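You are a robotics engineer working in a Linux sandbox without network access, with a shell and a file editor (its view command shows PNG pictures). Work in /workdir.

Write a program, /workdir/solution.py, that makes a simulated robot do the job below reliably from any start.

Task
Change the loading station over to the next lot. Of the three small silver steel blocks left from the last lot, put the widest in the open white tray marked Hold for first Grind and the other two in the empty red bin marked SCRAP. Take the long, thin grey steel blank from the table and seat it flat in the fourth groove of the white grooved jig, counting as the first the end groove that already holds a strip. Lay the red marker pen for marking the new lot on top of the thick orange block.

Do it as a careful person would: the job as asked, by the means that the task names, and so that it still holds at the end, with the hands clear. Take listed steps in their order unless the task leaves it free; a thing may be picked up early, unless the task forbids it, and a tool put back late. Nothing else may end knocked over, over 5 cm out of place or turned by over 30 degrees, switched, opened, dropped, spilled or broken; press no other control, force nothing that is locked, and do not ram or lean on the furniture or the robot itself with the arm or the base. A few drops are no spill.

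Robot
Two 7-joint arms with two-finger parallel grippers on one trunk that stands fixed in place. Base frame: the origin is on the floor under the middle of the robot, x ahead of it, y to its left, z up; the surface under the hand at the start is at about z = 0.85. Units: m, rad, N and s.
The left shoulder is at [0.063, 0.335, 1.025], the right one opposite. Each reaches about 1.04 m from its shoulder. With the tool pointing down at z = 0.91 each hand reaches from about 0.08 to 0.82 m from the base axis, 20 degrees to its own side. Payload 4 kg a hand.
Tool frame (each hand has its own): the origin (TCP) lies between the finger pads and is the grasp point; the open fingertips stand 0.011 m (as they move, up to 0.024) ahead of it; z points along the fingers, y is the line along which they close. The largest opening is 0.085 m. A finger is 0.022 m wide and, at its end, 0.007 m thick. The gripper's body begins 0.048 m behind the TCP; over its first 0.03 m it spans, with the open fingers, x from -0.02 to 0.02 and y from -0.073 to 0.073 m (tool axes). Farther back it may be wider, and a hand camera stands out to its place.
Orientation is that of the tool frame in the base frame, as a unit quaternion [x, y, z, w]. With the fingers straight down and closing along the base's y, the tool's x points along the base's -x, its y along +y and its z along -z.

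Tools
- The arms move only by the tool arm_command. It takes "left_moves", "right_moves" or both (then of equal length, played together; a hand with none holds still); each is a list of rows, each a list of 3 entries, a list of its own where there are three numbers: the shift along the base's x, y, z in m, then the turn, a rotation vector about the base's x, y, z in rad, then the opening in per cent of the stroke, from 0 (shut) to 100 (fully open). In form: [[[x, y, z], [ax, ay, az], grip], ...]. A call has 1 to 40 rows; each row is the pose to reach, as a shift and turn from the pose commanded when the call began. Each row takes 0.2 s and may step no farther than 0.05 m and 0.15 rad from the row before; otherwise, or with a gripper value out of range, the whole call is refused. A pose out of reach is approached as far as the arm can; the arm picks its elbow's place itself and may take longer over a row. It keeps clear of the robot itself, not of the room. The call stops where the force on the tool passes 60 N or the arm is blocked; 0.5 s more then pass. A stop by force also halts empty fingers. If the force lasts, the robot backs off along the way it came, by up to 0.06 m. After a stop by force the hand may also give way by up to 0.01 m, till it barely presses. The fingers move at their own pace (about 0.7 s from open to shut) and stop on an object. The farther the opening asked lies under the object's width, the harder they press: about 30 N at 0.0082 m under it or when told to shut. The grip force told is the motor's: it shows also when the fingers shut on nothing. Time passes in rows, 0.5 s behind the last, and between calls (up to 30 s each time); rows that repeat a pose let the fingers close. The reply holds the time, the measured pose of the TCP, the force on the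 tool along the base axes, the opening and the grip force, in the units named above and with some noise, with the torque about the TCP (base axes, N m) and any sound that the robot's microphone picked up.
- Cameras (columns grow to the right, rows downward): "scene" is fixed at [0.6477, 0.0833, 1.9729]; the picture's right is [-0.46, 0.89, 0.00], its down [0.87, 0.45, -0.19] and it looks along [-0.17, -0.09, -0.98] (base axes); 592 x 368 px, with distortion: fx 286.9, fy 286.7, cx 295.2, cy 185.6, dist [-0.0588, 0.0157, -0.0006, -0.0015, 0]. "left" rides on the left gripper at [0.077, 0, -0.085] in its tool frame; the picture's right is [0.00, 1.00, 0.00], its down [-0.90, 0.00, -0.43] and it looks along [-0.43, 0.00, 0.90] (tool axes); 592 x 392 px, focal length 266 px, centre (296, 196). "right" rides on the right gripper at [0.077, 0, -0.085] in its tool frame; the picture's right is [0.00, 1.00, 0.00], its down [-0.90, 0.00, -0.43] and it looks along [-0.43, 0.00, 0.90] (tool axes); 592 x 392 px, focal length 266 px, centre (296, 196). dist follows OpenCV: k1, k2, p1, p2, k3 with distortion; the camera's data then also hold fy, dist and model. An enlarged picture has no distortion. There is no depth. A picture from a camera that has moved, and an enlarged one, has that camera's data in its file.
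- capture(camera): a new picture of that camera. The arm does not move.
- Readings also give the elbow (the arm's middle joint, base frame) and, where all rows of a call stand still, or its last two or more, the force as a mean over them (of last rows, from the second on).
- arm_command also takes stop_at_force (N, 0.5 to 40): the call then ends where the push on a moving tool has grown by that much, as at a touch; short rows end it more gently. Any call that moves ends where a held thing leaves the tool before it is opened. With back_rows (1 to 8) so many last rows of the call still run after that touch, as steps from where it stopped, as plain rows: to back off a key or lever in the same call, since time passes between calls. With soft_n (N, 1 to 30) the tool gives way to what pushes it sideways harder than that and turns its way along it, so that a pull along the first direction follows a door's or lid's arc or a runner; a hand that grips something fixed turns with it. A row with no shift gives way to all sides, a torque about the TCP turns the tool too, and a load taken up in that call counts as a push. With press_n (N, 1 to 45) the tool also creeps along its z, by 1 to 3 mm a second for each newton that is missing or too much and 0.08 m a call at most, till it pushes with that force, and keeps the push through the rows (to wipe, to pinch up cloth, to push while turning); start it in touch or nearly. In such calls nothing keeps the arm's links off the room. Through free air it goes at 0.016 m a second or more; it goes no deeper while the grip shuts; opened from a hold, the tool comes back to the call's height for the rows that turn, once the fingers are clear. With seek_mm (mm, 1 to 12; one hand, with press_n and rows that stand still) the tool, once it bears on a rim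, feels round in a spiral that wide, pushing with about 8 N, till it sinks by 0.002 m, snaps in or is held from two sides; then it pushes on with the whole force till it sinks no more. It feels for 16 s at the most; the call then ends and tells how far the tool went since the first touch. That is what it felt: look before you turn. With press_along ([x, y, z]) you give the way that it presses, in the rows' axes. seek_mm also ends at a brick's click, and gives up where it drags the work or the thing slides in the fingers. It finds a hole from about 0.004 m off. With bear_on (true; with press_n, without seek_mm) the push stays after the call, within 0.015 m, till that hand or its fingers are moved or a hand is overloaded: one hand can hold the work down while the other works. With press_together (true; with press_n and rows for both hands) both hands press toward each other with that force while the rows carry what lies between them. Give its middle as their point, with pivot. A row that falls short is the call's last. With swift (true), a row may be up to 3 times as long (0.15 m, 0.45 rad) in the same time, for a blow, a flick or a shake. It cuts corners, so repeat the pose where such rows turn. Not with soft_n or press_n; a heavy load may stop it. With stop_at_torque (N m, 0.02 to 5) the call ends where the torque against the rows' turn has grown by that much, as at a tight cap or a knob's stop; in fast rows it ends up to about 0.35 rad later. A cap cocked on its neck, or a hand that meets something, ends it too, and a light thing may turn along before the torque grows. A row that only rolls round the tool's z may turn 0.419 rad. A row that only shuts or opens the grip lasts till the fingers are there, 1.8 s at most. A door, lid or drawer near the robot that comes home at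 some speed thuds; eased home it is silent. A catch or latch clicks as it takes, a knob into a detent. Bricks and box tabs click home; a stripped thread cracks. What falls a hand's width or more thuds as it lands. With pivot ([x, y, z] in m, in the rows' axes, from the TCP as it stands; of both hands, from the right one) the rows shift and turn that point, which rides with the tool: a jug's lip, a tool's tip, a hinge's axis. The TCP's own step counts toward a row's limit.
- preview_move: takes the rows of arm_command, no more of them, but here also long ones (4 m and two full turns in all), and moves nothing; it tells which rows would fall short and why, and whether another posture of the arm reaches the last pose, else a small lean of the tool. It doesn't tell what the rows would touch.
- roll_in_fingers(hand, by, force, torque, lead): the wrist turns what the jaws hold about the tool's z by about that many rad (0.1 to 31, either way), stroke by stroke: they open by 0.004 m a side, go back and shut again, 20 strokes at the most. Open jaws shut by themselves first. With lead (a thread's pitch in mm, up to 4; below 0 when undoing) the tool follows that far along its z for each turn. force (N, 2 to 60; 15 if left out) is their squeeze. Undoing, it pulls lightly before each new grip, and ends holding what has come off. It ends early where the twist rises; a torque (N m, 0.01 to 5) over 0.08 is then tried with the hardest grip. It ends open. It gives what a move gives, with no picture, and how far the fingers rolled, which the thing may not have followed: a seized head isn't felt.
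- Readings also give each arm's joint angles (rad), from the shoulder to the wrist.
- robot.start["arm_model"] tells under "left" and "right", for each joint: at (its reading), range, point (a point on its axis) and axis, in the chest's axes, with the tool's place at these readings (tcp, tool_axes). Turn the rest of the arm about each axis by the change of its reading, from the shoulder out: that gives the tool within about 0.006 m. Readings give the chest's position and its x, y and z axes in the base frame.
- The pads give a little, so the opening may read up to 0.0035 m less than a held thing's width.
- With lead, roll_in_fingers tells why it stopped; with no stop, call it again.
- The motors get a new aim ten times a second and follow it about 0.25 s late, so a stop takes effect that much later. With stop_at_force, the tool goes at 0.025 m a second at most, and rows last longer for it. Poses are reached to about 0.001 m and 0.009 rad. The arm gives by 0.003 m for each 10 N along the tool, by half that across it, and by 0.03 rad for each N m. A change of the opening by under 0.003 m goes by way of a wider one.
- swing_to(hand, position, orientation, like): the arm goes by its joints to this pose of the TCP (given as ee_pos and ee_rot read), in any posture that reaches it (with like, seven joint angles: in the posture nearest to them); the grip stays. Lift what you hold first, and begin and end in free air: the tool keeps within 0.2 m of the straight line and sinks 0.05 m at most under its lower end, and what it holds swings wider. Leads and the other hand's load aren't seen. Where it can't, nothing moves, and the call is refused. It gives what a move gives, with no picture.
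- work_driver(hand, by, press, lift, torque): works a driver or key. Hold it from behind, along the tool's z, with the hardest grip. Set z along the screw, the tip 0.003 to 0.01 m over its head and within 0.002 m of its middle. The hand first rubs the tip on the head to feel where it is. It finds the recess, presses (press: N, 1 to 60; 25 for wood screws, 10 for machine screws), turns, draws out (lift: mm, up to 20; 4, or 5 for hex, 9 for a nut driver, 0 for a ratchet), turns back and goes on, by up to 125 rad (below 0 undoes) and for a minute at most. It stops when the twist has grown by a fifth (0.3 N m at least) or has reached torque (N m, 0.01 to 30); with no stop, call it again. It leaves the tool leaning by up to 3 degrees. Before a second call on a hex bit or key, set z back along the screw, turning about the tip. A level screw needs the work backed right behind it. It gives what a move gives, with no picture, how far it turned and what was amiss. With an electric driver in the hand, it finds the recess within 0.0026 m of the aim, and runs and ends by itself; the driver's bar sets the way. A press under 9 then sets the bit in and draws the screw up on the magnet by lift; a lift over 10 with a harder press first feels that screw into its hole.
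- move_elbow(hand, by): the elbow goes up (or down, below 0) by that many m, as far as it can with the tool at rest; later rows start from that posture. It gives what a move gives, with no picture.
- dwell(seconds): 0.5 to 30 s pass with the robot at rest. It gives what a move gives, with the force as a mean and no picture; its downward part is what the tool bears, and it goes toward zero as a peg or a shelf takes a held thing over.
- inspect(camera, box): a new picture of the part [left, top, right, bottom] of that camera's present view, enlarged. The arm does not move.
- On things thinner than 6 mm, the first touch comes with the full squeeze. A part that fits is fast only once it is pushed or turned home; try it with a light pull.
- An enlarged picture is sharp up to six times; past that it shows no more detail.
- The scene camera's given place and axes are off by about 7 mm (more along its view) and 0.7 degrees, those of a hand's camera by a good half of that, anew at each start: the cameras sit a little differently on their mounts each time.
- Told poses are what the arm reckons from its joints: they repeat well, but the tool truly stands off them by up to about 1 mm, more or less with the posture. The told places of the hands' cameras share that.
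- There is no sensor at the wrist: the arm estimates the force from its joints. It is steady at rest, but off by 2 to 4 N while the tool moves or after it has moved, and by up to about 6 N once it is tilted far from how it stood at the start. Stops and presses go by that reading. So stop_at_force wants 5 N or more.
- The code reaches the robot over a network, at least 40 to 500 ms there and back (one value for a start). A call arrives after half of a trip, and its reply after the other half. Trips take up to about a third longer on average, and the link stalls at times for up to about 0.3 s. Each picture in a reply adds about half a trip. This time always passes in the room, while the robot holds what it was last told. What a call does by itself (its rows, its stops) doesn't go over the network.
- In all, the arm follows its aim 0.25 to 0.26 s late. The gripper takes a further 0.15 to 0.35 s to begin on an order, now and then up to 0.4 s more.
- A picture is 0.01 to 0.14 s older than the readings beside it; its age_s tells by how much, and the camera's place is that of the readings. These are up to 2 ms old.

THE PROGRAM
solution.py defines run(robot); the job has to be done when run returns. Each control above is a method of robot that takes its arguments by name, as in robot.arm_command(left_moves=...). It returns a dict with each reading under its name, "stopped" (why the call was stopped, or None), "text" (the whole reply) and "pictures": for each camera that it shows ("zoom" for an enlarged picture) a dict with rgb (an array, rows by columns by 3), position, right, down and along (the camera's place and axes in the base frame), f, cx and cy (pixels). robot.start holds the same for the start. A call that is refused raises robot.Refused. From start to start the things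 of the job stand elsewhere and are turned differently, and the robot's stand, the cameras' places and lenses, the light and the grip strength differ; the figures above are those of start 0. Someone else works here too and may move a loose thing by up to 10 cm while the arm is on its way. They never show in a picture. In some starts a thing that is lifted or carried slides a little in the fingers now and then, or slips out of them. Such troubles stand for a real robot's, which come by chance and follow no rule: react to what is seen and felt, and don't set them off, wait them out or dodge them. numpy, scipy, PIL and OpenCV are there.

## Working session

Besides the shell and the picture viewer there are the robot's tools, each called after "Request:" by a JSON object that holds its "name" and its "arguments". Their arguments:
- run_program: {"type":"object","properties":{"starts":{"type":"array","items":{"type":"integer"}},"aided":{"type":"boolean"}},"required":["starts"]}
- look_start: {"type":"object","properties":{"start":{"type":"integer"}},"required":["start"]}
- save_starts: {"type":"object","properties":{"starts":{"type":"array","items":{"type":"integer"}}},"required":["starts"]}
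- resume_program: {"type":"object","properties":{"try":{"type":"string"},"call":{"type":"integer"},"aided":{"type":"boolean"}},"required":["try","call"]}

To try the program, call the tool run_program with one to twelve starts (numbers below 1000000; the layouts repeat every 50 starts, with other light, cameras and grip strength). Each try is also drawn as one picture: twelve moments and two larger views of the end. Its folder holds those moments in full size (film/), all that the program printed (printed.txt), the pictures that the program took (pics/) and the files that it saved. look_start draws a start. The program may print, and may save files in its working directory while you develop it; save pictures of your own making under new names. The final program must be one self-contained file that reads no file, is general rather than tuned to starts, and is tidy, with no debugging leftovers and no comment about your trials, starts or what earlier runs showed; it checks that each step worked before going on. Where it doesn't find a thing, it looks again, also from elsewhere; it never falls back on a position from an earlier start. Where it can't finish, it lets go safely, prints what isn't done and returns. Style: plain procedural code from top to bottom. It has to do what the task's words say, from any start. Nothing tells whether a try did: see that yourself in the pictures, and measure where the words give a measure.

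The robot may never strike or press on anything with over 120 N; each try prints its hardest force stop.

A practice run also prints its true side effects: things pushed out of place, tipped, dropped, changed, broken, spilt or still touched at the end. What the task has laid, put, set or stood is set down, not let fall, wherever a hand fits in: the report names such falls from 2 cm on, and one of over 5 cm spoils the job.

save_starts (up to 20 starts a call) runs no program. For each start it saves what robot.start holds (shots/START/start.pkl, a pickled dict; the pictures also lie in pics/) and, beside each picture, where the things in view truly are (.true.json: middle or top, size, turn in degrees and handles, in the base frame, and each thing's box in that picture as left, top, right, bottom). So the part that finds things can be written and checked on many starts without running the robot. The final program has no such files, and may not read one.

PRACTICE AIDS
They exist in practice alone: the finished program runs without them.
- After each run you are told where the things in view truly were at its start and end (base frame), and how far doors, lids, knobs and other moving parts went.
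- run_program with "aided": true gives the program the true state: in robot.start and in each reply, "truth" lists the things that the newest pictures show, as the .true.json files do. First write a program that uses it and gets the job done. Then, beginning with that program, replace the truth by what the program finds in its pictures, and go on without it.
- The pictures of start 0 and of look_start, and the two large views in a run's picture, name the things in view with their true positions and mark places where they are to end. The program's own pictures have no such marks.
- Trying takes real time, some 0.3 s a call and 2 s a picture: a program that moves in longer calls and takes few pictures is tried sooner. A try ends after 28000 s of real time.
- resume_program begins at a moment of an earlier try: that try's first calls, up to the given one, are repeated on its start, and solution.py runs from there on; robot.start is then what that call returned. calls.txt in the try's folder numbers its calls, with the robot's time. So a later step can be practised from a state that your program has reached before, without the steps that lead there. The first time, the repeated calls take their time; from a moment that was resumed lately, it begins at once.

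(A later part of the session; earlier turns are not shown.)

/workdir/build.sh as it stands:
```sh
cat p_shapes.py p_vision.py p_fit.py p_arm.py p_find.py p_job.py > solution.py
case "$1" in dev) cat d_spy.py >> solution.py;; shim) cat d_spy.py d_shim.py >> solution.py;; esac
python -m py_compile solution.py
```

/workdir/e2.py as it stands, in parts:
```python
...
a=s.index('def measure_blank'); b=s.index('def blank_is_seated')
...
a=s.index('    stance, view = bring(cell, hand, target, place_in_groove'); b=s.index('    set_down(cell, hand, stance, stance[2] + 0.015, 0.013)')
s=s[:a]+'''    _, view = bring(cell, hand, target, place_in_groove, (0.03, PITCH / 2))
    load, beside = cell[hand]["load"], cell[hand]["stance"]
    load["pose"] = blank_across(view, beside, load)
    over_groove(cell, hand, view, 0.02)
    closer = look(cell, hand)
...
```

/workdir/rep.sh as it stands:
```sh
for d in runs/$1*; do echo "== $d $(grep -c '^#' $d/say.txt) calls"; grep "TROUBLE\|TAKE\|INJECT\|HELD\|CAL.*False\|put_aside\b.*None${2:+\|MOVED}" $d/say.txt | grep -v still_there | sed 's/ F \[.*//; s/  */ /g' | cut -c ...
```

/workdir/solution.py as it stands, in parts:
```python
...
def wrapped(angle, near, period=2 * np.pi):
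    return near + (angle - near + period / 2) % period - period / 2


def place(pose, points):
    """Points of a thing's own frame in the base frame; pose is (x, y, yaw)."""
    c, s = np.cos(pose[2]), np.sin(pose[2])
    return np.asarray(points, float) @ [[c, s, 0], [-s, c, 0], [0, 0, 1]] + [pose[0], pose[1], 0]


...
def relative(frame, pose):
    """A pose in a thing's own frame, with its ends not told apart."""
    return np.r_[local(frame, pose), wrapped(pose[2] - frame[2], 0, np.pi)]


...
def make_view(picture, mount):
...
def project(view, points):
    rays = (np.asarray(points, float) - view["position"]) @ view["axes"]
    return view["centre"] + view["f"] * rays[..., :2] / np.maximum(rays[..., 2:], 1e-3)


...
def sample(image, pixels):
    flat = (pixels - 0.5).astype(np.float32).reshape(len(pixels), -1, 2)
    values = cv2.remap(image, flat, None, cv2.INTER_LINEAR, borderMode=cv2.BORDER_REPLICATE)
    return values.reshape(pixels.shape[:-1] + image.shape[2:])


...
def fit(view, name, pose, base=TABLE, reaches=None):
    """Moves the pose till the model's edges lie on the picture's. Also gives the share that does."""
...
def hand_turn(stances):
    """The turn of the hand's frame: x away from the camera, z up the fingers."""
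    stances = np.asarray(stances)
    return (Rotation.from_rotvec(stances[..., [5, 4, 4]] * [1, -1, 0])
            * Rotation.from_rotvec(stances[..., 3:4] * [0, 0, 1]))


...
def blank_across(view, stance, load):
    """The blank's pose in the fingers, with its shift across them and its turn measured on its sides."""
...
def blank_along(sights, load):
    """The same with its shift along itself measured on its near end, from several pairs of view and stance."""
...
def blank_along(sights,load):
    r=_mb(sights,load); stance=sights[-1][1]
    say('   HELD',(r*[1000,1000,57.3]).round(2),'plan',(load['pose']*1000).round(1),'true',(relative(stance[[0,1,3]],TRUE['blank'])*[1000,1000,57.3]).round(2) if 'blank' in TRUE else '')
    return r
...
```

```bash
cd /workdir; ./rep.sh 046 1; cat runs/046*/printed.txt
```

```text
== runs/046_start119 131 calls
 TAKE block 20 table [0.602 0.09 0.747] true [ 0.601 0.09 -2.409 0.85 0.859 0. ]
 TAKE block 5 table [ 0.327 -0.125 2.904] true [ 0.328 -0.125 2.897 0.85 0.859 0. ]
 TAKE block 10 table [ 0.302 -0.225 -0.086] true [ 0.303 -0.226 -0.087 0.85 0.859 0. ]
 TAKE blank table [0.275 0.049 1.827] true [ 0.276 0.049 -1.309 0.85 0.852 0. ]
 HELD [ 3.72 0.37 -0.11] plan [ 3. 0.4 -2. ] true [ 2.42 0.1 -0.77]
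 TAKE marker table [0.434 0.148 1.462] true [0.435 0.147 1.466 0.85 0.868 0. ]
== runs/046_start123 183 calls
 TAKE block 20 table [0.597 0.108 2.394] true [ 0.596 0.108 -0.733 0.85 0.859 0. ]
 TAKE block 5 table [ 0.287 -0.205 2.632] true [ 0.287 -0.204 -0.524 0.85 0.859 0. ]
 TAKE block 10 table [ 0.317 -0.365 2.232] true [ 0.317 -0.364 2.234 0.85 0.859 0. ]
 TAKE blank table [0.431 0.025 3.127] true [0.431 0.025 3.124 0.85 0.852 0. ]
 TROUBLE RuntimeError('a finger came down on something')
 TAKE blank table [0.431 0.025 3.124] true [0.431 0.025 3.124 0.85 0.852 0. ]
 HELD [ 6. -0.14 -0.11] plan [ 3. -0.1 -2. ] true [ 3.37 -0.1 0.65]
 TROUBLE RuntimeError('it slipped out of the fingers')
 TAKE blank jig [ 0.487 -0.238 0.006] true [ 0.487 -0.238 3.142 0.901 0.903 0. ]
 HELD [ 1.44 0.12 -0.46] plan [ 0.8 0.1 -8. ] true [-0.13 -0.14 -0.35]
 TAKE marker table [0.332 0.097 3.153] true [ 0.333 0.099 -3.124 0.85 0.868 0. ]
 MOVED marker [ 0.333 0.099 -3.124] [0.424 0.125 3.107]
 TROUBLE RuntimeError('it is not between the fingers')
 TAKE marker table [0.425 0.124 3.109] true [0.424 0.125 3.107 0.85 0.868 0. ]
== runs/046_start138 141 calls
 TAKE block 20 table [0.608 0.266 1.004] true [ 0.608 0.267 -2.129 0.85 0.859 0. ]
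 TAKE block 5 table [ 0.402 -0.177 0.357] true [ 0.403 -0.178 0.349 0.85 0.859 0. ]
 TAKE block 10 table [ 0.415 -0.239 1.871] true [ 0.415 -0.24 1.868 0.85 0.859 0. ]
 TAKE blank table [0.537 0.128 0.113] true [ 0.538 0.127 -3.037 0.85 0.852 0. ]
 HELD [ 2.88 -0.84 -0.34] plan [ 3. -0.8 -6. ] true [ 1.77 -0.01 0. ]
 TAKE marker table [0.413 0.212 2.679] true [0.414 0.213 2.705 0.85 0.868 0. ]
== runs/046_start29 144 calls
 TAKE block 20 table [0.53 0.165 1.019] true [0.529 0.166 1.03 0.85 0.859 0. ]
 TAKE block 10 table [ 0.276 -0.315 0.928] true [ 0.277 -0.316 -2.217 0.85 0.859 0. ]
 TAKE block 5 table [ 0.279 -0.189 0.105] true [ 0.28 -0.188 -3.037 0.85 0.859 0. ]
 TAKE blank table [ 0.302 -0.04 0.852] true [ 0.302 -0.04 -2.286 0.85 0.852 0. ]
 HELD [ 4.56 -1.15 0.11] plan [ 3. -1.2 2. ] true [ 3.12 -0.7 0.23]
 TAKE marker table [0.417 0.11 1.011] true [0.42 0.114 1.012 0.85 0.868 0. ]
```

View /workdir/runs/046_start119/film.png

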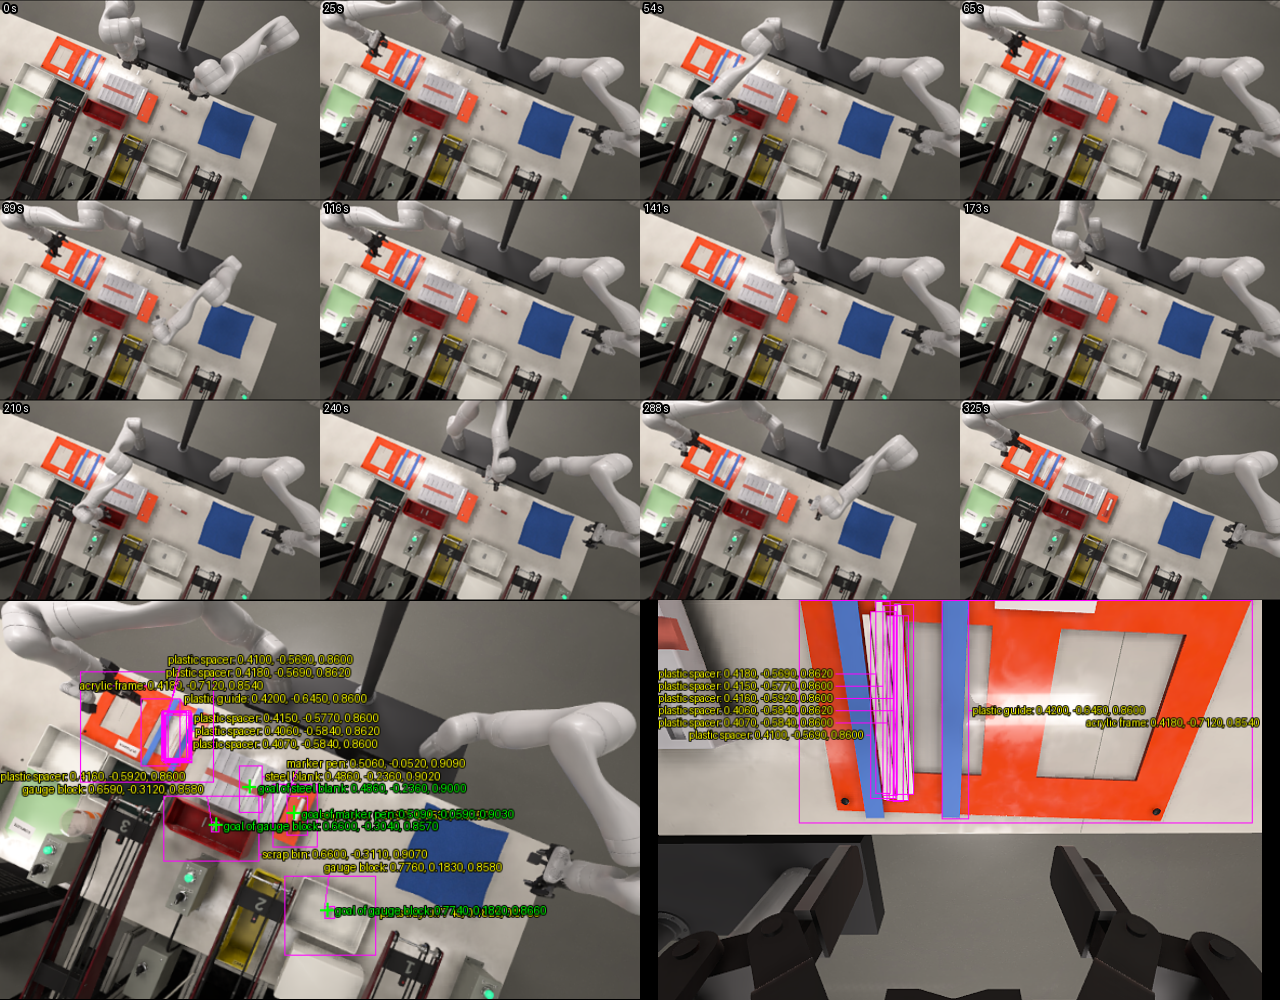

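```bash
cd /workdir; ls runs/046_start119/film; python - <<'EOF'
from PIL import Image
import glob
fs=sorted(glob.glob('runs/046_start119/film/*'))
for f in fs[-3:]: print(f,Image.open(f).size)
EOF
grep -n "put_in\|RESULT" runs/046_start119/say.txt | cut -c1-170 | tail -30; grep -B8 -A3 "TROUBLE" runs/046_start123/say.txt | cut -c1-230 | head -40
```

```text
00_0s.png
01_25s.png
02_54s.png
03_65s.png
04_89s.png
05_116s.png
06_141s.png
07_173s.png
08_210s.png
09_240s.png
10_288s.png
11_325s.png
runs/046_start119/film/09_240s.png (640, 400)
runs/046_start119/film/10_288s.png (640, 400)
runs/046_start119/film/11_325s.png (640, 400)
48:   RESULT still_there True
49:#38 100.3 l move/set_down/put_in 1r g0 [0.7678, 0.1835, 0.9499] F [-0.5, 1.1, 0.9] gap 0.02 25.1 j [0.4, 0.9, 0.5, 0.7, -0.4, 1.3, -0.0] 
52:#41 108.2 l set_down/put_in/g 2r g33 [0.7691, 0.1832, 0.8824] F [-0.3, 0.7, 1.1] gap 0.0281 0.1 j [0.4, 1.0, 0.4, 0.9, -0.4, 1.1, -0.0] 
53:#42 109.6 l move/set_down/put_in 3r g33 [0.7681, 0.1842, 0.8993] F [-0.3, 0.8, 0.7] gap 0.0281 0.1 j [0.4, 1.0, 0.4, 0.9, -0.4, 1.1, -0.0] 
54:#43 110.8 l move/set_down/put_in 2r g33 [0.7675, 0.1838, 0.9491] F [0.5, 1.4, 2.0] gap 0.0281 0.1 j [0.3, 0.9, 0.4, 0.7, -0.4, 1.3, -0.1] 
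55:#44 PIC 18 left put_in:tray
57:   RESULT still_there True
58:   RESULT put_in True
78:   RESULT still_there True
79:#58 152.1 r move/set_down/put_in 1r g0 [0.6597, -0.3522, 1.0142] F [0.5, 0.5, -1.1] gap 0.0048 22.8 j [0.3, 0.8, 0.8, 0.9, -0.5, 1.6, 0.3] 
82:#61 162.2 r set_down/put_in/g 2r g15 [0.6594, -0.351, 0.8818] F [-0.2, -1.1, -0.9] gap 0.0129 0.1 j [0.3, 0.9, 0.8, 1.2, -0.6, 1.3, 0.4] 
83:#62 163.6 r move/set_down/put_in 3r g15 [0.6594, -0.3521, 0.8991] F [0.6, -0.8, -1.1] gap 0.0129 0.1 j [0.3, 0.9, 0.8, 1.1, -0.6, 1.3, 0.4] 
84:#63 165.8 r move/set_down/put_in 3r g15 [0.6587, -0.3507, 1.0133] F [-0.5, 0.2, -0.5] gap 0.0129 0.0 j [0.3, 0.8, 0.8, 0.9, -0.5, 1.6, 0.3] 
85:#64 PIC 22 right put_in:bin
87:   RESULT still_there True
88:   RESULT put_in True
107:   RESULT still_there True
108:#77 201.4 r move/set_down/put_in 1r g0 [0.6591, -0.3117, 1.0129] F [0.4, -0.1, 0.1] gap 0.0099 24.9 j [0.3, 0.8, 0.8, 0.9, -0.5, 1.6, 0.2] 
111:#80 211.5 r set_down/put_in/g 2r g21 [0.66, -0.312, 0.8826] F [-0.6, -0.2, 0.4] gap 0.0179 0.0 j [0.4, 0.9, 0.7, 1.1, -0.6, 1.3, 0.3] 
112:#81 212.9 r move/set_down/put_in 3r g21 [0.6595, -0.3119, 0.8997] F [0.6, -0.1, -0.5] gap 0.0179 0.1 j [0.4, 0.9, 0.7, 1.1, -0.6, 1.3, 0.3] 
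113:#82 214.4 r move/set_down/put_in 3r g21 [0.6595, -0.3121, 1.0141] F [-0.7, -0.8, -0.9] gap 0.0179 0.0 j [0.3, 0.8, 0.8, 0.9, -0.5, 1.6, 0.2] 
114:#83 PIC 26 right put_in:bin
116:   RESULT still_there True
117:   RESULT put_in True
139:   RESULT still_there True
154:   RESULT seat_blank True
174:   RESULT still_there True
184:   RESULT lay_on True
#88 227.5 r move/travel/go_over 19r g100 [0.4324, 0.0255, 0.9764] F [1.5, 0.2, 0.1] gap 0.0851 0.0 j [0.9, 0.5, 0.3, 1.4, -0.1, 1.3, -0.7] 
#89 PIC 28 right look_closely:['blank', 'leaning blank']
   seen ['blank', 'leaning blank'] on table 1.9s: 0.73 blank [0.431, 0.025, 3.127] err 0.3,0.1mm 0.2deg | 0.24 blank [0.414, 0.06, 2.621] err 17.7,-35.0mm -28.8deg | 0.21 blank [0.406, 0.025, 3.127] err 25.2,0.2mm 0.2deg
   TAKE blank table [0.431 0.025 3.127] true [0.431 0.025 3.124 0.85  0.852 0.   ]
#90 232.1 r move/travel/pick_up 6r g33 [0.4266, 0.0259, 0.9045] F [1.1, -0.4, 0.8] gap 0.0284 0.1 j [1.1, 0.5, 0.3, 1.7, 0.1, 0.7, -0.9] 
#91 233.2 r take/take/do_step 2r g33 [0.4267, 0.0259, 0.9043] F [0.9, 0.3, 0.5] gap 0.0284 0.1 j [1.1, 0.5, 0.3, 1.7, 0.1, 0.7, -0.9] 
#92 234.0 r move/pick_up/take 1r g33 [0.4265, 0.0243, 0.9043] F [-0.7, 0.9, -0.4] gap 0.0284 0.0 j [1.1, 0.5, 0.3, 1.7, 0.1, 0.7, -0.9] 
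#93 237.8 r <genexpr>/lower/pick_up 18r g33 [0.4269, 0.0249, 0.8783] F [2.3, 0.6, 0.4] gap 0.0284 0.0 j [1.2, 0.6, 0.4, 1.8, 0.1, 0.7, -0.9] ['stopped in row 16 (right hand): the force on the tool changed by as mu']
   TROUBLE RuntimeError('a finger came down on something')
#94 238.9 r move/back_off/back_off 2r g33 [0.4265, 0.0246, 0.8985] F [-0.3, 1.3, 1.1] gap 0.0284 0.0 j [1.2, 0.5, 0.4, 1.8, 0.1, 0.7, -0.9] 
#95 241.7 r move/travel/go_over 10r g100 [0.4554, -0.2368, 1.0394] F [0.1, 1.4, 1.0] gap 0.0847 0.0 j [0.5, 0.2, 0.4, 1.6, -0.1, 1.3, -0.1] 
#96 PIC 29 right look_closely:['jig']
--
   jig err -1.1,-0.5mm 0.2deg
#112 285.2 r move/over_groove/seat_blank 4r g8 [0.4813, -0.2361, 0.9458] F [1.0, 0.7, 0.4] gap 0.0103 10.0 j [0.7, 0.2, 0.6, 2.0, -0.1, 0.6, -0.1] 
#113 PIC 33 right seat_blank:jig
   HELD [ 6.   -0.14 -0.11] plan [ 3.  -0.1 -2. ] true [ 3.37 -0.1   0.65]
   jig err -1.1,-0.7mm 0.1deg
#114 286.4 r move/over_groove/seat_blank 1r g8 [0.4832, -0.2365, 0.943] F [0.7, 0.3, 0.2] gap 0.0103 10.4 j [0.7, 0.3, 0.6, 2.0, -0.1, 0.6, -0.1] 
#115 287.2 r move/set_down/seat_blank 1r g8 [0.4837, -0.2375, 0.9416] F [-0.2, 1.2, 1.6] gap 0.0103 10.5 j [0.7, 0.3, 0.6, 2.0, -0.1, 0.6, -0.1] 
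#116 290.1 r <genexpr>/lower/set_down 15r g8 [0.484, -0.2355, 0.9292] F [0.9, -0.7, 1.2] gap 0.0048 0.0 j [0.7, 0.3, 0.5, 2.0, -0.2, 0.6, -0.1] ['stopped in row 11 (right hand): the held thing left the tool; the comm']
   TROUBLE RuntimeError('it slipped out of the fingers')
#117 291.2 r move/back_off/back_off 2r g8 [0.4841, -0.2358, 0.9494] F [0.2, 1.2, -0.1] gap 0.0055 0.0 j [0.7, 0.2, 0.6, 2.0, -0.1, 0.6, -0.1] 
#118 292.9 r move/travel/go_over 5r g100 [0.4549, -0.2369, 1.0399] F [1.7, 0.1, -0.2] gap 0.0851 0.0 j [0.7, 0.3, 0.6, 1.6, -0.1, 1.3, -0.1] 
#119 PIC 34 right look_closely:['jig']
--
   seen ['marker'] on table 0.4s: 0.92 marker [0.332, 0.097, 3.153] err 1.5,1.7mm -0.3deg | 0.38 marker [0.245, 0.032, 4.357] err 89.4,65.9mm 68.7deg | 0.34 marker [0.27, 0.158, 1.899] err 62.3,-60.6mm -72.2deg
   TAKE marker table [0.332 0.097 3.153] true [ 0.333  0.099 -3.124  0.85   0.868  0.   ]
#152 374.9 r move/travel/pick_up 4r g40 [0.3307, 0.0982, 0.9046] F [0.7, 1.3, 0.8] gap 0.0341 0.1 j [1.1, 0.6, 0.2, 1.5, -0.1, 1.0, -0.9] 
#153 376.0 r take/take/do_step 2r g40 [0.3307, 0.0981, 0.9046] F [0.6, 1.1, 1.5] gap 0.0341 0.0 j [1.1, 0.6, 0.2, 1.5, -0.1, 1.0, -0.9] 
#154 376.9 r move/pick_up/take 1r g40 [0.3316, 0.0973, 0.9035] F [0.4, 1.5, 1.4] gap 0.0341 0.1 j [1.1, 0.6, 0.2, 1.5, -0.1, 1.0, -0.9] 
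#155 380.3 r <genexpr>/lower/pick_up 14r g40 [0.3313, 0.0972, 0.8755] F [-0.4, 1.1, 1.5] gap 0.0341 0.0 j [1.1, 0.6, 0.2, 1.6, -0.1, 1.0, -0.9] 
   MOVED marker [ 0.333  0.099 -3.124] [0.424 0.125 3.107]
#156 PIC 43 right pick_up:
   TROUBLE RuntimeError('it is not between the fingers')
#157 381.7 r move/back_off/back_off 2r g40 [0.3313, 0.097, 0.897] F [1.2, 1.1, -0.6] gap 0.0341 0.1 j [1.1, 0.6, 0.2, 1.5, -0.1, 1.0, -0.9] 
#158 385.4 r move/travel/go_over 15r g100 [0.5084, -0.0905, 1.0333] F [-0.6, 2.5, 0.0] gap 0.0847 0.1 j [0.4, 0.5, -0.1, 1.2, 0.1, 1.4, 1.0] 
#159 PIC 44 right look_closely:['orange block']
```

```bash
cd /workdir; ./build.sh; cat > t30.py <<'EOF'
import pickle,numpy as np,glob
from solution import *
np.set_printoptions(linewidth=250,suppress=True,precision=1)
C=[c for c in pickle.load(open('held.pkl','rb')) if not c[0].startswith('046') and '/046' not in c[0]]
for d in sorted(glob.glob('runs/046*')):
    L=pickle.load(open(d+'/log.pkl','rb'))
    for i,l in enumerate(L[:-1]):
        if l['name'].startswith('bring:jig') and L[i+1]['name'].startswith('seat_blank'): C.append((d,i,l,L[i+1]))
pickle.dump(C,open('held.pkl','wb'))
E=[]
for r,i,l,l2 in C:
    if l2 is None: continue
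    load=dict(l['hand']['load'])
    sights=[(make_view(k['pic'],k['hand']['mount']),k['hand']['stance']) for k in (l,l2)]
    load['pose']=blank_across(*sights[0],load)
    p=blank_along(sights,load); st=sights[1][1]
    jig,_=fit(sights[1][0],'jig',l2['things']['jig'])
    fr=st[[0,1,3]]
    meas=np.r_[place(fr,[*p[:2],0])[:2],fr[2]+p[2]]
    tj=l2['true']['jig'][:3].copy(); tj[2]=wrapped(tj[2],jig[2],np.pi)
    s=np.sign(np.cos(fr[2]-jig[2]))
    e=(relative(jig,meas)-relative(tj,l2['true']['blank']))*[1000*s,1000*s,57.3]
    e1=(p-relative(fr,l2['true']['blank']))*[1000,1000,57.3]
    print(r[-12:],l['cam'][0],int(s),e,e1,'gap %.1f'%(l['hand']['gap']*1000),'z',(l2['true']['blank'][3:5]-st[2]+load['hang'])*1000,'tilt',l2['true']['blank'][5])
    E.append(e)
E=np.array(E); print(E.mean(0),E.std(0))
EOF
python t30.py
```

```text
028_start3 r -1 [0.8 0.1 0.3] [ 0.7 -1.3 -0.1] gap 11.9 z [-0.5  1.5] tilt 0.0
028_start4 r -1 [ 0.1 -0.8 -0.1] [ 0.3 -2.4  0.1] gap 12.2 z [-1.4  1.6] tilt 0.0
028_start7 r -1 [0.3 1.  1. ] [0.3 0.7 0.9] gap 12.0 z [-1.  2.] tilt 0.0
028_start8 r -1 [0.7 0.1 1.3] [ 1.7 -0.1  1.5] gap 12.0 z [-1.2  1.8] tilt 0.0
028_start9 r -1 [ 0.9 -0.4 -1. ] [ 0.7 -0.8 -1.1] gap 12.0 z [-1.2  1.8] tilt 0.0
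029_start11 r -1 [ 0.6 -0.4 -1. ] [ 0.8 -1.1 -1. ] gap 12.1 z [-0.6  1.4] tilt 1.0
029_start12 r -1 [-0.2 -1.4  0.1] [-0.3 -1.7 -0.2] gap 11.9 z [0.5 2.5] tilt 0.0
029_start12 r 1 [ 0.2 -0.1  0. ] [ 0.8  0.  -0.2] gap 11.9 z [0.8 2.8] tilt 0.0
029_start13 r -1 [ 1.   0.3 -0.4] [ 0.7 -1.3 -0.2] gap 12.0 z [-1.  1.] tilt 0.0
029_start14 r -1 [0.5 1.  1. ] [-1.2  0.5  0.6] gap 12.0 z [-0.6  1.4] tilt 0.0
029_start15 r -1 [0.6 0.5 1. ] [3.4 0.5 1. ] gap 12.0 z [-0.  3.] tilt 1.0
030_start10 r -1 [0.9 0.  0.1] [1.4 1.  0.1] gap 11.9 z [-1.2  1.8] tilt 0.0
031_start16 r -1 [1.  0.  0.2] [-0.1 -0.4 -0.2] gap 12.1 z [-0.5  1.5] tilt 0.0
031_start17 r -1 [ 0.8 -0.2  0.2] [ 1.   0.8 -0.2] gap 12.1 z [-0.6  2.4] tilt 0.0
031_start18 r -1 [ 0.5 -1.2 -1.6] [ 1.2 -1.2 -1.2] gap 11.9 z [0.1 2.1] tilt 0.0
031_start20 r -1 [-1.   0.4  1. ] [-0.7  0.4  0.5] gap 12.0 z [-0.4  2.6] tilt 0.0
031_start5 r 1 [-0.2  0.1 -0.2] [ 1.1 -0.5 -0.2] gap 11.9 z [-0.4  2.6] tilt 180.0
032_start19 r -1 [1.1 0.5 0.2] [ 1.1 -1.  -0.1] gap 11.8 z [-2.8  2.2] tilt 2.0
032_start21 r -1 [ 1.2 -0.   0.1] [ 1.1 -0.2 -0.1] gap 12.0 z [-1.3  2.7] tilt 0.0
032_start22 r -1 [ 0.8  0.5 -0.1] [ 0.7  0.4 -0.2] gap 12.0 z [-1.1  0.9] tilt 0.0
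032_start23 r -1 [ 0.5 -0.5 -0.6] [ 0.6  0.2 -0.5] gap 12.0 z [0.5 2.5] tilt 0.0
039_start25 r -1 [-0.6  0.4 -0.3] [ 0.7 -0.1  0. ] gap 11.9 z [-0.8  2.2] tilt 1.0
039_start26 r -1 [ 0.6 -1.4 -0.6] [ 0.5 -1.4 -0.9] gap 12.0 z [-0.2  1.8] tilt 180.0
039_start27 r -1 [ 1.1 -0.1  0.1] [ 1.6  0.8 -0.2] gap 11.9 z [-0.2  1.8] tilt 0.0
041_start19 r -1 [ 1.7 -0.2  0.1] [ 1.2 -1.6 -0.2] gap 11.0 z [-4.9  4.1] tilt 2.0
041_start2 r -1 [0.  1.4 0.8] [1.2 0.8 1. ] gap 12.0 z [0.2 2.2] tilt 0.0
041_start28 r -1 [ 0.4 -0.6 -0.2] [1.6 0.5 0. ] gap 12.2 z [-1.  2.] tilt 0.0
041_start29 r -1 [-0.2 -1.7 -1.1] [ 0.6 -1.3 -1.1] gap 12.0 z [-1.  3.] tilt 1.0
041_start30 r 1 [-0.2 -1.6 -1.3] [-1.8 -2.1 -1.6] gap 12.0 z [-1.1  1.9] tilt 0.0
041_start31 r 1 [ 0.7 -0.8 -1.3] [ 1.6 -1.9 -1. ] gap 12.0 z [-0.  2.] tilt 180.0
041_start32 r -1 [-0.  -0.8 -0.2] [-0.1 -1.8 -0.2] gap 12.0 z [-0.2  1.8] tilt 0.0
041_start33 r -1 [ 0.5 -0.9  0.3] [ 0.7 -1.6  0.1] gap 12.0 z [-0.2  1.8] tilt 0.0
041_start5 l -1 [ 0.8 -1.1 -1.1] [ 1.4 -0.2 -1.1] gap 11.2 z [-3.6  2.4] tilt 3.0
042_start30 r 1 [-0.1  0.1 -1.1] [-1.5 -0.6 -1.3] gap 12.0 z [-0.1  1.9] tilt 0.0
042_start34 r -1 [ 0.4  0.5 -0.6] [ 0.1 -0.2 -0.4] gap 12.0 z [-0.7  2.3] tilt 0.0
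042_start35 r -1 [ 0.7 -0.5 -1.2] [ 0.7 -0.3 -0.6] gap 12.0 z [-0.8  2.2] tilt 0.0
042_start36 r -1 [ 0.7 -0.5 -0.6] [ 1.5  1.4 -0.5] gap 12.1 z [-0.4  2.6] tilt 0.0
042_start37 r -1 [0.4 0.9 0.1] [-0.4  0.9  0.8] gap 12.0 z [-1.  2.] tilt 0.0
042_start38 r -1 [0.4 1.2 1.3] [0.1 1.  1.1] gap 12.0 z [-1.5  2.5] tilt 1.0
042_start39 r -1 [ 0.3 -0.2  1.2] [-0.2 -0.7  0.8] gap 11.9 z [-0.  2.] tilt 0.0
043_start35 r -1 [ 0.4  0.1 -1.3] [ 0.1  0.3 -0.8] gap 12.0 z [0.2 2.2] tilt 0.0
043_start38 r -1 [1.  1.1 1. ] [0.8 1.3 0.9] gap 12.0 z [-0.7  2.3] tilt 0.0
043_start85 r -1 [ 0.7  0.2 -0.8] [ 1.7  0.2 -0.9] gap 12.0 z [-0.6  3.4] tilt 1.0
043_start88 r -1 [ 1.  -0.3 -0.2] [ 2.4 -0.1 -0.3] gap 12.0 z [-0.5  2.5] tilt 0.0
044_start35 r -1 [ 0.5 -1.  -0.1] [ 0.3 -1.4  0.4] gap 11.6 z [-0.7  2.3] tilt 0.0
044_start38 r -1 [ 0.4  0.1 -0.2] [ 0.5  0.2 -0.3] gap 12.0 z [-0.  2.] tilt 0.0
044_start53 r -1 [-0.  -0.5  0.8] [-0.7  0.4  1.2] gap 12.2 z [-1.6  1.4] tilt 0.0
044_start85 r -1 [ 0.1 -0.5 -0.9] [ 1.1 -0.4 -1. ] gap 12.0 z [-0.6  2.4] tilt 0.0
045_start101 r -1 [ 0.8  0.1 -1. ] [ 1.7 -1.2 -1. ] gap 12.0 z [-0.5  1.5] tilt 0.0
045_start107 r -1 [ 0.9 -0.5  0.1] [ 2.3 -1.7  0.5] gap 12.0 z [-0.3  1.7] tilt 0.0
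045_start113 r -1 [0.5 0.3 1.1] [-0.2 -0.1  1.2] gap 12.0 z [-0.7  2.3] tilt 0.0
045_start119 r -1 [ 1.8  0.8 -0.3] [ 2.8  0.6 -0.5] gap 11.5 z [-5.4  6.6] tilt 3.0
046_start119 r -1 [-0.1  0.4  0.8] [1.3 0.3 0.7] gap 12.0 z [-1.  3.] tilt 1.0
046_start123 r -1 [ 1.5 -0.7 -0.9] [ 2.6 -0.  -0.8] gap 10.3 z [-2.6  3.4] tilt 1.0
046_start123 r -1 [ 0.8 -0.1 -0.3] [ 1.6  0.3 -0.1] gap 12.1 z [0.5 3.5] tilt 0.0
046_start138 r -1 [ 0.1 -0.1 -0.3] [ 1.1 -0.8 -0.3] gap 12.0 z [-1.4  1.6] tilt 0.0
/046_start29 r -1 [ 1.  -0.6 -0.1] [ 1.4 -0.4 -0.1] gap 12.0 z [-0.8  2.2] tilt 0.0
[ 0.5 -0.1 -0.1] [0.5 0.7 0.8]
```

```bash
cd /workdir; cat > t31.py <<'EOF'
import pickle,numpy as np,glob
from solution import *
np.set_printoptions(linewidth=250,suppress=True,precision=1)
C=pickle.load(open('held.pkl','rb'))
for r,i,l,l2 in C[-30:]:
    if l2 is None: continue
    load=dict(l['hand']['load'])
    sights=[(make_view(k['pic'],k['hand']['mount']),k['hand']['stance']) for k in (l,l2)]
    p1=blank_across(*sights[0],load); p2=blank_across(*sights[1],load)
    k=[1000,1000,57.3]
    t1=relative(sights[0][1][[0,1,3]],l['true']['blank']); t2=relative(sights[1][1][[0,1,3]],l2['true']['blank'])
    L=pickle.load(open((r if r.startswith('runs') else 'runs/'+r)+'/log.pkl','rb'))
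    nx=L[i+2]
    st=sights[1][1]
    print(r[-12:],(p1*k)[1:],(p2*k)[1:],'true',(t1*k)[1:],(t2*k)[1:],'over',relative(l2['true']['jig'],l2['true']['blank'])*k,nx['name'][:8],relative(nx['true']['jig'],nx['true']['blank'])*k, 'yaw %.1f'%np.degrees(st[3]))
EOF
python t31.py
```

```text
041_start29 [-1.5 -0.7] [-0.  -0.3] true [-0.6 -0.1] [-0.2  0.4] over [-1. -1.  1.] blank_is [ 0. -1.  0.] yaw -179.4
041_start30 [-2.1 -1.4] [-1.5 -0.2] true [-0.5  0.5] [0.  0.2] over [0. 1. 1.] blank_is [1. 1. 0.] yaw 0.8
041_start31 [-1.8 -0.7] [-1.3  0.3] true [ 0.2 -0.3] [0.1 0.3] over [-1.  0.  1.] blank_is [0. 0. 0.] yaw 0.7
041_start32 [-1.6 -0.8] [-0.4 -0.1] true [ 0.6 -0.1] [ 0.1 -0.6] over [ 0. -1.  0.] blank_is [ 0. -1.  0.] yaw -179.4
041_start33 [-1.4  0.1] [-0.4  0. ] true [-0.8  0.5] [0.2 0. ] over [ 1. -1.  0.] blank_is [1. 0. 0.] yaw -180.0
041_start5 [-0.1 -0.1] [0.7 0.6] true [-1.1  0.3] [0. 1.] over [1. 0. 1.] blank_is [ 0. -1.  1.] yaw 180.0
042_start30 [-1.1 -0.2] [-0.9  0.3] true [-0.1  0.6] [-0.6  1.1] over [0. 0. 1.] blank_is [1. 0. 1.] yaw -0.1
042_start34 [-0.4 -0.5] [-0.8 -0.3] true [ 0.4 -0.2] [-0.2 -0. ] over [1. 0. 1.] blank_is [1. 1. 0.] yaw -179.0
042_start35 [-0.3 -0.5] [ 0.5 -0.1] true [ 0.1 -0.5] [0.  0.2] over [0. 0. 1.] blank_is [ 1. -1.  0.] yaw -179.2
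042_start36 [-0.2  0.7] [0.1 1.3] true [-1.4  1.2] [-1.6  1.2] over [1. 0. 1.] blank_is [ 1. -1.  0.] yaw -180.2
042_start37 [0.6 0.2] [-0.6  0.3] true [ 0.9 -0.6] [-0.2 -0.6] over [1. 0. 0.] blank_is [1. 0. 0.] yaw -179.4
042_start38 [0.7 0.8] [0.1 0.2] true [-0.2  0.1] [-0.3 -0.3] over [ 2.  1. -1.] blank_is [ 1.  0. -1.] yaw -180.7
042_start39 [-0.4  1.1] [-0.8  0.7] true [-0.3  0.9] [0.3 0.4] over [ 1.  0. -1.] blank_is [ 1.  0. -1.] yaw -181.4
043_start35 [-0.2 -0.7] [-0.1 -0.1] true [ 0.1 -0.5] [-0.4  0.1] over [0. 0. 1.] blank_is [ 0. -1.  1.] yaw -179.1
043_start38 [1.2 1. ] [1.2 0.3] true [ 0.7 -0.2] [-0.1  0.2] over [ 1.  1. -1.] blank_is [1. 1. 0.] yaw -181.2
043_start85 [-0.  -0.5] [0.  0.2] true [0.4 0.2] [-0.2  0.4] over [1. 0. 1.] blank_is [1. 0. 1.] yaw -179.4
043_start88 [-0.3 -0.6] [-0.2 -0.1] true [-0.5 -0.1] [-0.1 -0.2] over [ 1. -1.  0.] blank_is [1. 0. 1.] yaw -179.8
044_start35 [-0.5 -1. ] [-0.7 -0.7] true [ 0.6 -1.5] [ 0.8 -1.4] over [-1. -1.  0.] blank_is [0. 0. 1.] yaw -178.6
044_start38 [ 0.6 -0.7] [ 0.4 -0.3] true [1.1 0.1] [ 0.4 -0.3] over [1. 0. 0.] blank_is [1. 0. 0.] yaw -179.7
044_start53 [1.1 0.8] [1.8 0.1] true [-0.1 -0.1] [ 0.7 -0.4] over [ 0.  0. -1.] blank_is [ 1.  0. -1.] yaw -180.6
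044_start85 [-0.5 -1. ] [ 0.8 -0.5] true [-0.7 -0.2] [-0.2 -0. ] over [0. 0. 1.] blank_is [ 1. -1.  1.] yaw -179.0
045_start101 [-1.  -0.8] [-0.7 -0.3] true [1.1 0.1] [0.2 0.2] over [1. 1. 1.] blank_is [1. 0. 0.] yaw -179.2
045_start107 [0.3 0.5] [0.8 0.5] true [ 1.5 -0.1] [2. 0.] over [1. 0. 0.] blank_is [1. 0. 0.] yaw -180.0
045_start113 [1.3 0.8] [1.6 0.1] true [ 0.  -0.3] [ 1.4 -0.4] over [ 0.  1. -1.] blank_is [1. 0. 0.] yaw -180.6
045_start119 [ 0.6 -0.1] [ 0.9 -0.1] true [ 0.1 -0.5] [0.  0.3] over [8. 1. 0.] blank_is [8. 0. 0.] yaw -180.3
046_start119 [ 0.4 -0.1] [1. 0.] true [-0.3  0.2] [ 0.1 -0.8] over [-1.  0. -1.] blank_is [ 0.  0. -1.] yaw -180.2
046_start123 [-0.1 -0.1] [0.5 0.3] true [ 0.3 -0.2] [-0.1  0.7] over [-1.  0.  1.] look_clo [ 1. -2.  0.] yaw -179.7
046_start123 [ 0.1 -0.5] [ 0.3 -0.1] true [-0.3 -0.3] [-0.1 -0.3] over [0. 0. 0.] blank_is [1. 0. 1.] yaw -179.7
046_start138 [-0.8 -0.3] [-1.2  0.1] true [ 0.4 -0.3] [-0.  0.] over [2. 0. 0.] blank_is [0. 0. 0.] yaw -180.0
/046_start29 [-1.2  0.1] [-0.1  0.3] true [-0.4  1. ] [-0.7  0.2] over [0. 0. 0.] blank_is [ 1. -1.  0.] yaw -180.2
```

```bash
cd /workdir; cat > t32.py <<'EOF'
import pickle,numpy as np,glob
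from solution import *
np.set_printoptions(linewidth=250,suppress=True,precision=2)
C=pickle.load(open('held.pkl','rb'))
for r,i,l,l2 in C[-30:]:
    if l2 is None: continue
    out=[]
    for k in (l,l2):
        st=k['hand']['stance']; v=make_view(k['pic'],np.zeros(6))
        R=hand_turn(st)
        p=R.inv().apply(v['position']-st[:3])
        right=R.inv().apply(v['axes'][:,0])
        out+=[p*1000,np.degrees(right[[0,2]])]
    print(r[-12:],*out)
print(l['pic'].keys())
EOF
python t32.py; grep -n "capture\|inspect" runs/046_start119/calls.txt | head -3
```

```text
041_start29 [-76.03  -0.87 108.35] [-0.12  0.08] [-76.15  -0.36 108.53] [-0.11  0.01]
041_start30 [-78.7   -0.64 107.52] [ 0.16 -0.07] [-78.04  -0.48 107.72] [0.08 0.  ]
041_start31 [-76.35  -0.65 108.36] [ 0.11 -0.13] [-76.79  -0.91 108.42] [-0.24 -0.15]
041_start32 [-77.17  -0.67 108.19] [ 0.15 -0.08] [-76.79  -0.66 108.42] [ 0.09 -0.06]
041_start33 [-76.86  -0.62 107.99] [ 0.03 -0.03] [-76.3   -0.7  108.89] [ 0.01 -0.02]
041_start5 [-76.86   0.08 108.19] [-0.08 -0.13] [-75.93   0.33 109.1 ] [-0.09  0.01]
042_start30 [-78.42  -0.27 107.49] [ 0.1  -0.04] [-78.13  -0.52 107.7 ] [0.07 0.12]
042_start34 [-77.02  -0.37 108.15] [-0.08  0.01] [-77.34  -0.64 108.47] [-0.15 -0.19]
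042_start35 [-76.93   0.22 107.86] [0.07 0.1 ] [-77.17   0.   108.31] [-0.02  0.02]
042_start36 [-76.72   0.66 108.23] [-0.09  0.1 ] [-76.64   0.46 107.84] [-0.02  0.06]
042_start37 [-77.71   0.79 107.73] [0.03 0.17] [-77.81  -0.07 108.01] [-0.02  0.06]
042_start38 [-76.96   0.58 108.36] [ 0.06 -0.1 ] [-76.21   0.26 108.41] [-0.03 -0.07]
042_start39 [-77.18  -1.11 108.08] [-0.08  0.13] [-77.    -0.66 108.67] [-0.11  0.08]
043_start35 [-77.71   0.12 108.23] [0.04 0.08] [-77.29  -0.67 107.96] [-0.01  0.03]
043_start38 [-76.91   0.76 108.38] [-0.07 -0.  ] [-76.65   0.82 108.57] [-0.04 -0.06]
043_start85 [-76.25   0.23 108.59] [ 0.02 -0.01] [-76.51  -0.15 109.64] [-0.08  0.01]
043_start88 [-75.8   -0.09 108.3 ] [-0.05  0.04] [-75.8   -0.54 108.63] [0.07 0.05]
044_start35 [-77.47   0.03 107.79] [0.14 0.13] [-77.06   0.01 107.92] [0.03 0.03]
044_start38 [-76.68   1.05 108.77] [ 0.01 -0.09] [-76.46   0.69 108.74] [-0.04 -0.11]
044_start53 [-77.29   0.25 108.38] [0.11 0.12] [-76.82   1.07 107.68] [0.02 0.09]
044_start85 [-75.93  -0.15 109.22] [0.13 0.  ] [-75.83   0.34 109.12] [ 0.02 -0.01]
045_start101 [-76.08  -1.14 108.86] [0.01 0.13] [-76.17  -1.1  108.4 ] [-0.02  0.09]
045_start107 [-75.7    0.32 108.65] [0.13 0.17] [-76.14   0.38 108.73] [ 0.03 -0.04]
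045_start113 [-77.06  -0.33 107.82] [-0.05  0.12] [-77.51   0.24 108.09] [0.11 0.09]
045_start119 [-76.15   0.51 108.42] [0.23 0.1 ] [-75.7    0.22 108.97] [-0.06 -0.06]
046_start119 [-75.36  -0.14 108.44] [-0.05  0.06] [-75.23   0.25 108.81] [-0.01 -0.04]
046_start123 [-76.04   0.15 108.03] [0.17 0.17] [-76.13   0.38 109.04] [0.04 0.03]
046_start123 [-76.42   0.01 108.24] [0.03 0.03] [-75.98   0.1  108.88] [0.04 0.03]
046_start138 [-76.77  -0.72 108.34] [ 0.06 -0.03] [-76.06  -0.78 108.12] [0.04 0.08]
/046_start29 [-76.28  -0.29 108.16] [-0.08 -0.09] [-76.35  -0.75 108.25] [-0.09  0.18]
dict_keys(['position', 'right', 'down', 'along', 'f', 'cx', 'cy', 'age_s', 'rgb'])
1:1 0.2 s capture
4:4 10.6 s capture
6:6 18.2 s capture
```

```bash
cd /workdir; cat > t33.py <<'EOF'
import pickle,numpy as np,glob,sys
from solution import *
C=pickle.load(open('held.pkl','rb'))
rows=[]
for r,i,l,l2 in C:
    if r[-12:].strip('/_') not in sys.argv[1:] and r not in sys.argv[1:]: continue
    load=dict(l['hand']['load'])
    for k in (l,l2):
        v=make_view(k['pic'],k['hand']['mount']); st=k['hand']['stance']
        X,Y=np.meshgrid(np.arange(-0.105,-0.005,0.0001),np.arange(-0.012,0.012,0.0001))
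        im=sample(np.float32(k['pic']['rgb']),project(v,place(st[[0,1,3]],np.dstack([X,Y,0*X+st[2]-load['hang']+0.002]))))
        im=np.uint8(np.clip((im-im.min())/(im.max()-im.min())*255,0,255)).copy()
        x,y,t=blank_across(v,st,load); y0=y-x*t
        for s in (-1,1):
            for xx in np.arange(-0.08,-0.015,0.004):
                cv2.circle(im,(int((xx+0.105)/0.0001),int((y0+xx*t+s*0.006+0.012)/0.0001)),2,(255,0,0),-1)
        rows.append(im)
cv2.imwrite('pics/a.png',np.vstack(rows)[...,::-1])
EOF
python t33.py 041_start30 043_start38
```

```text
(no output)
```

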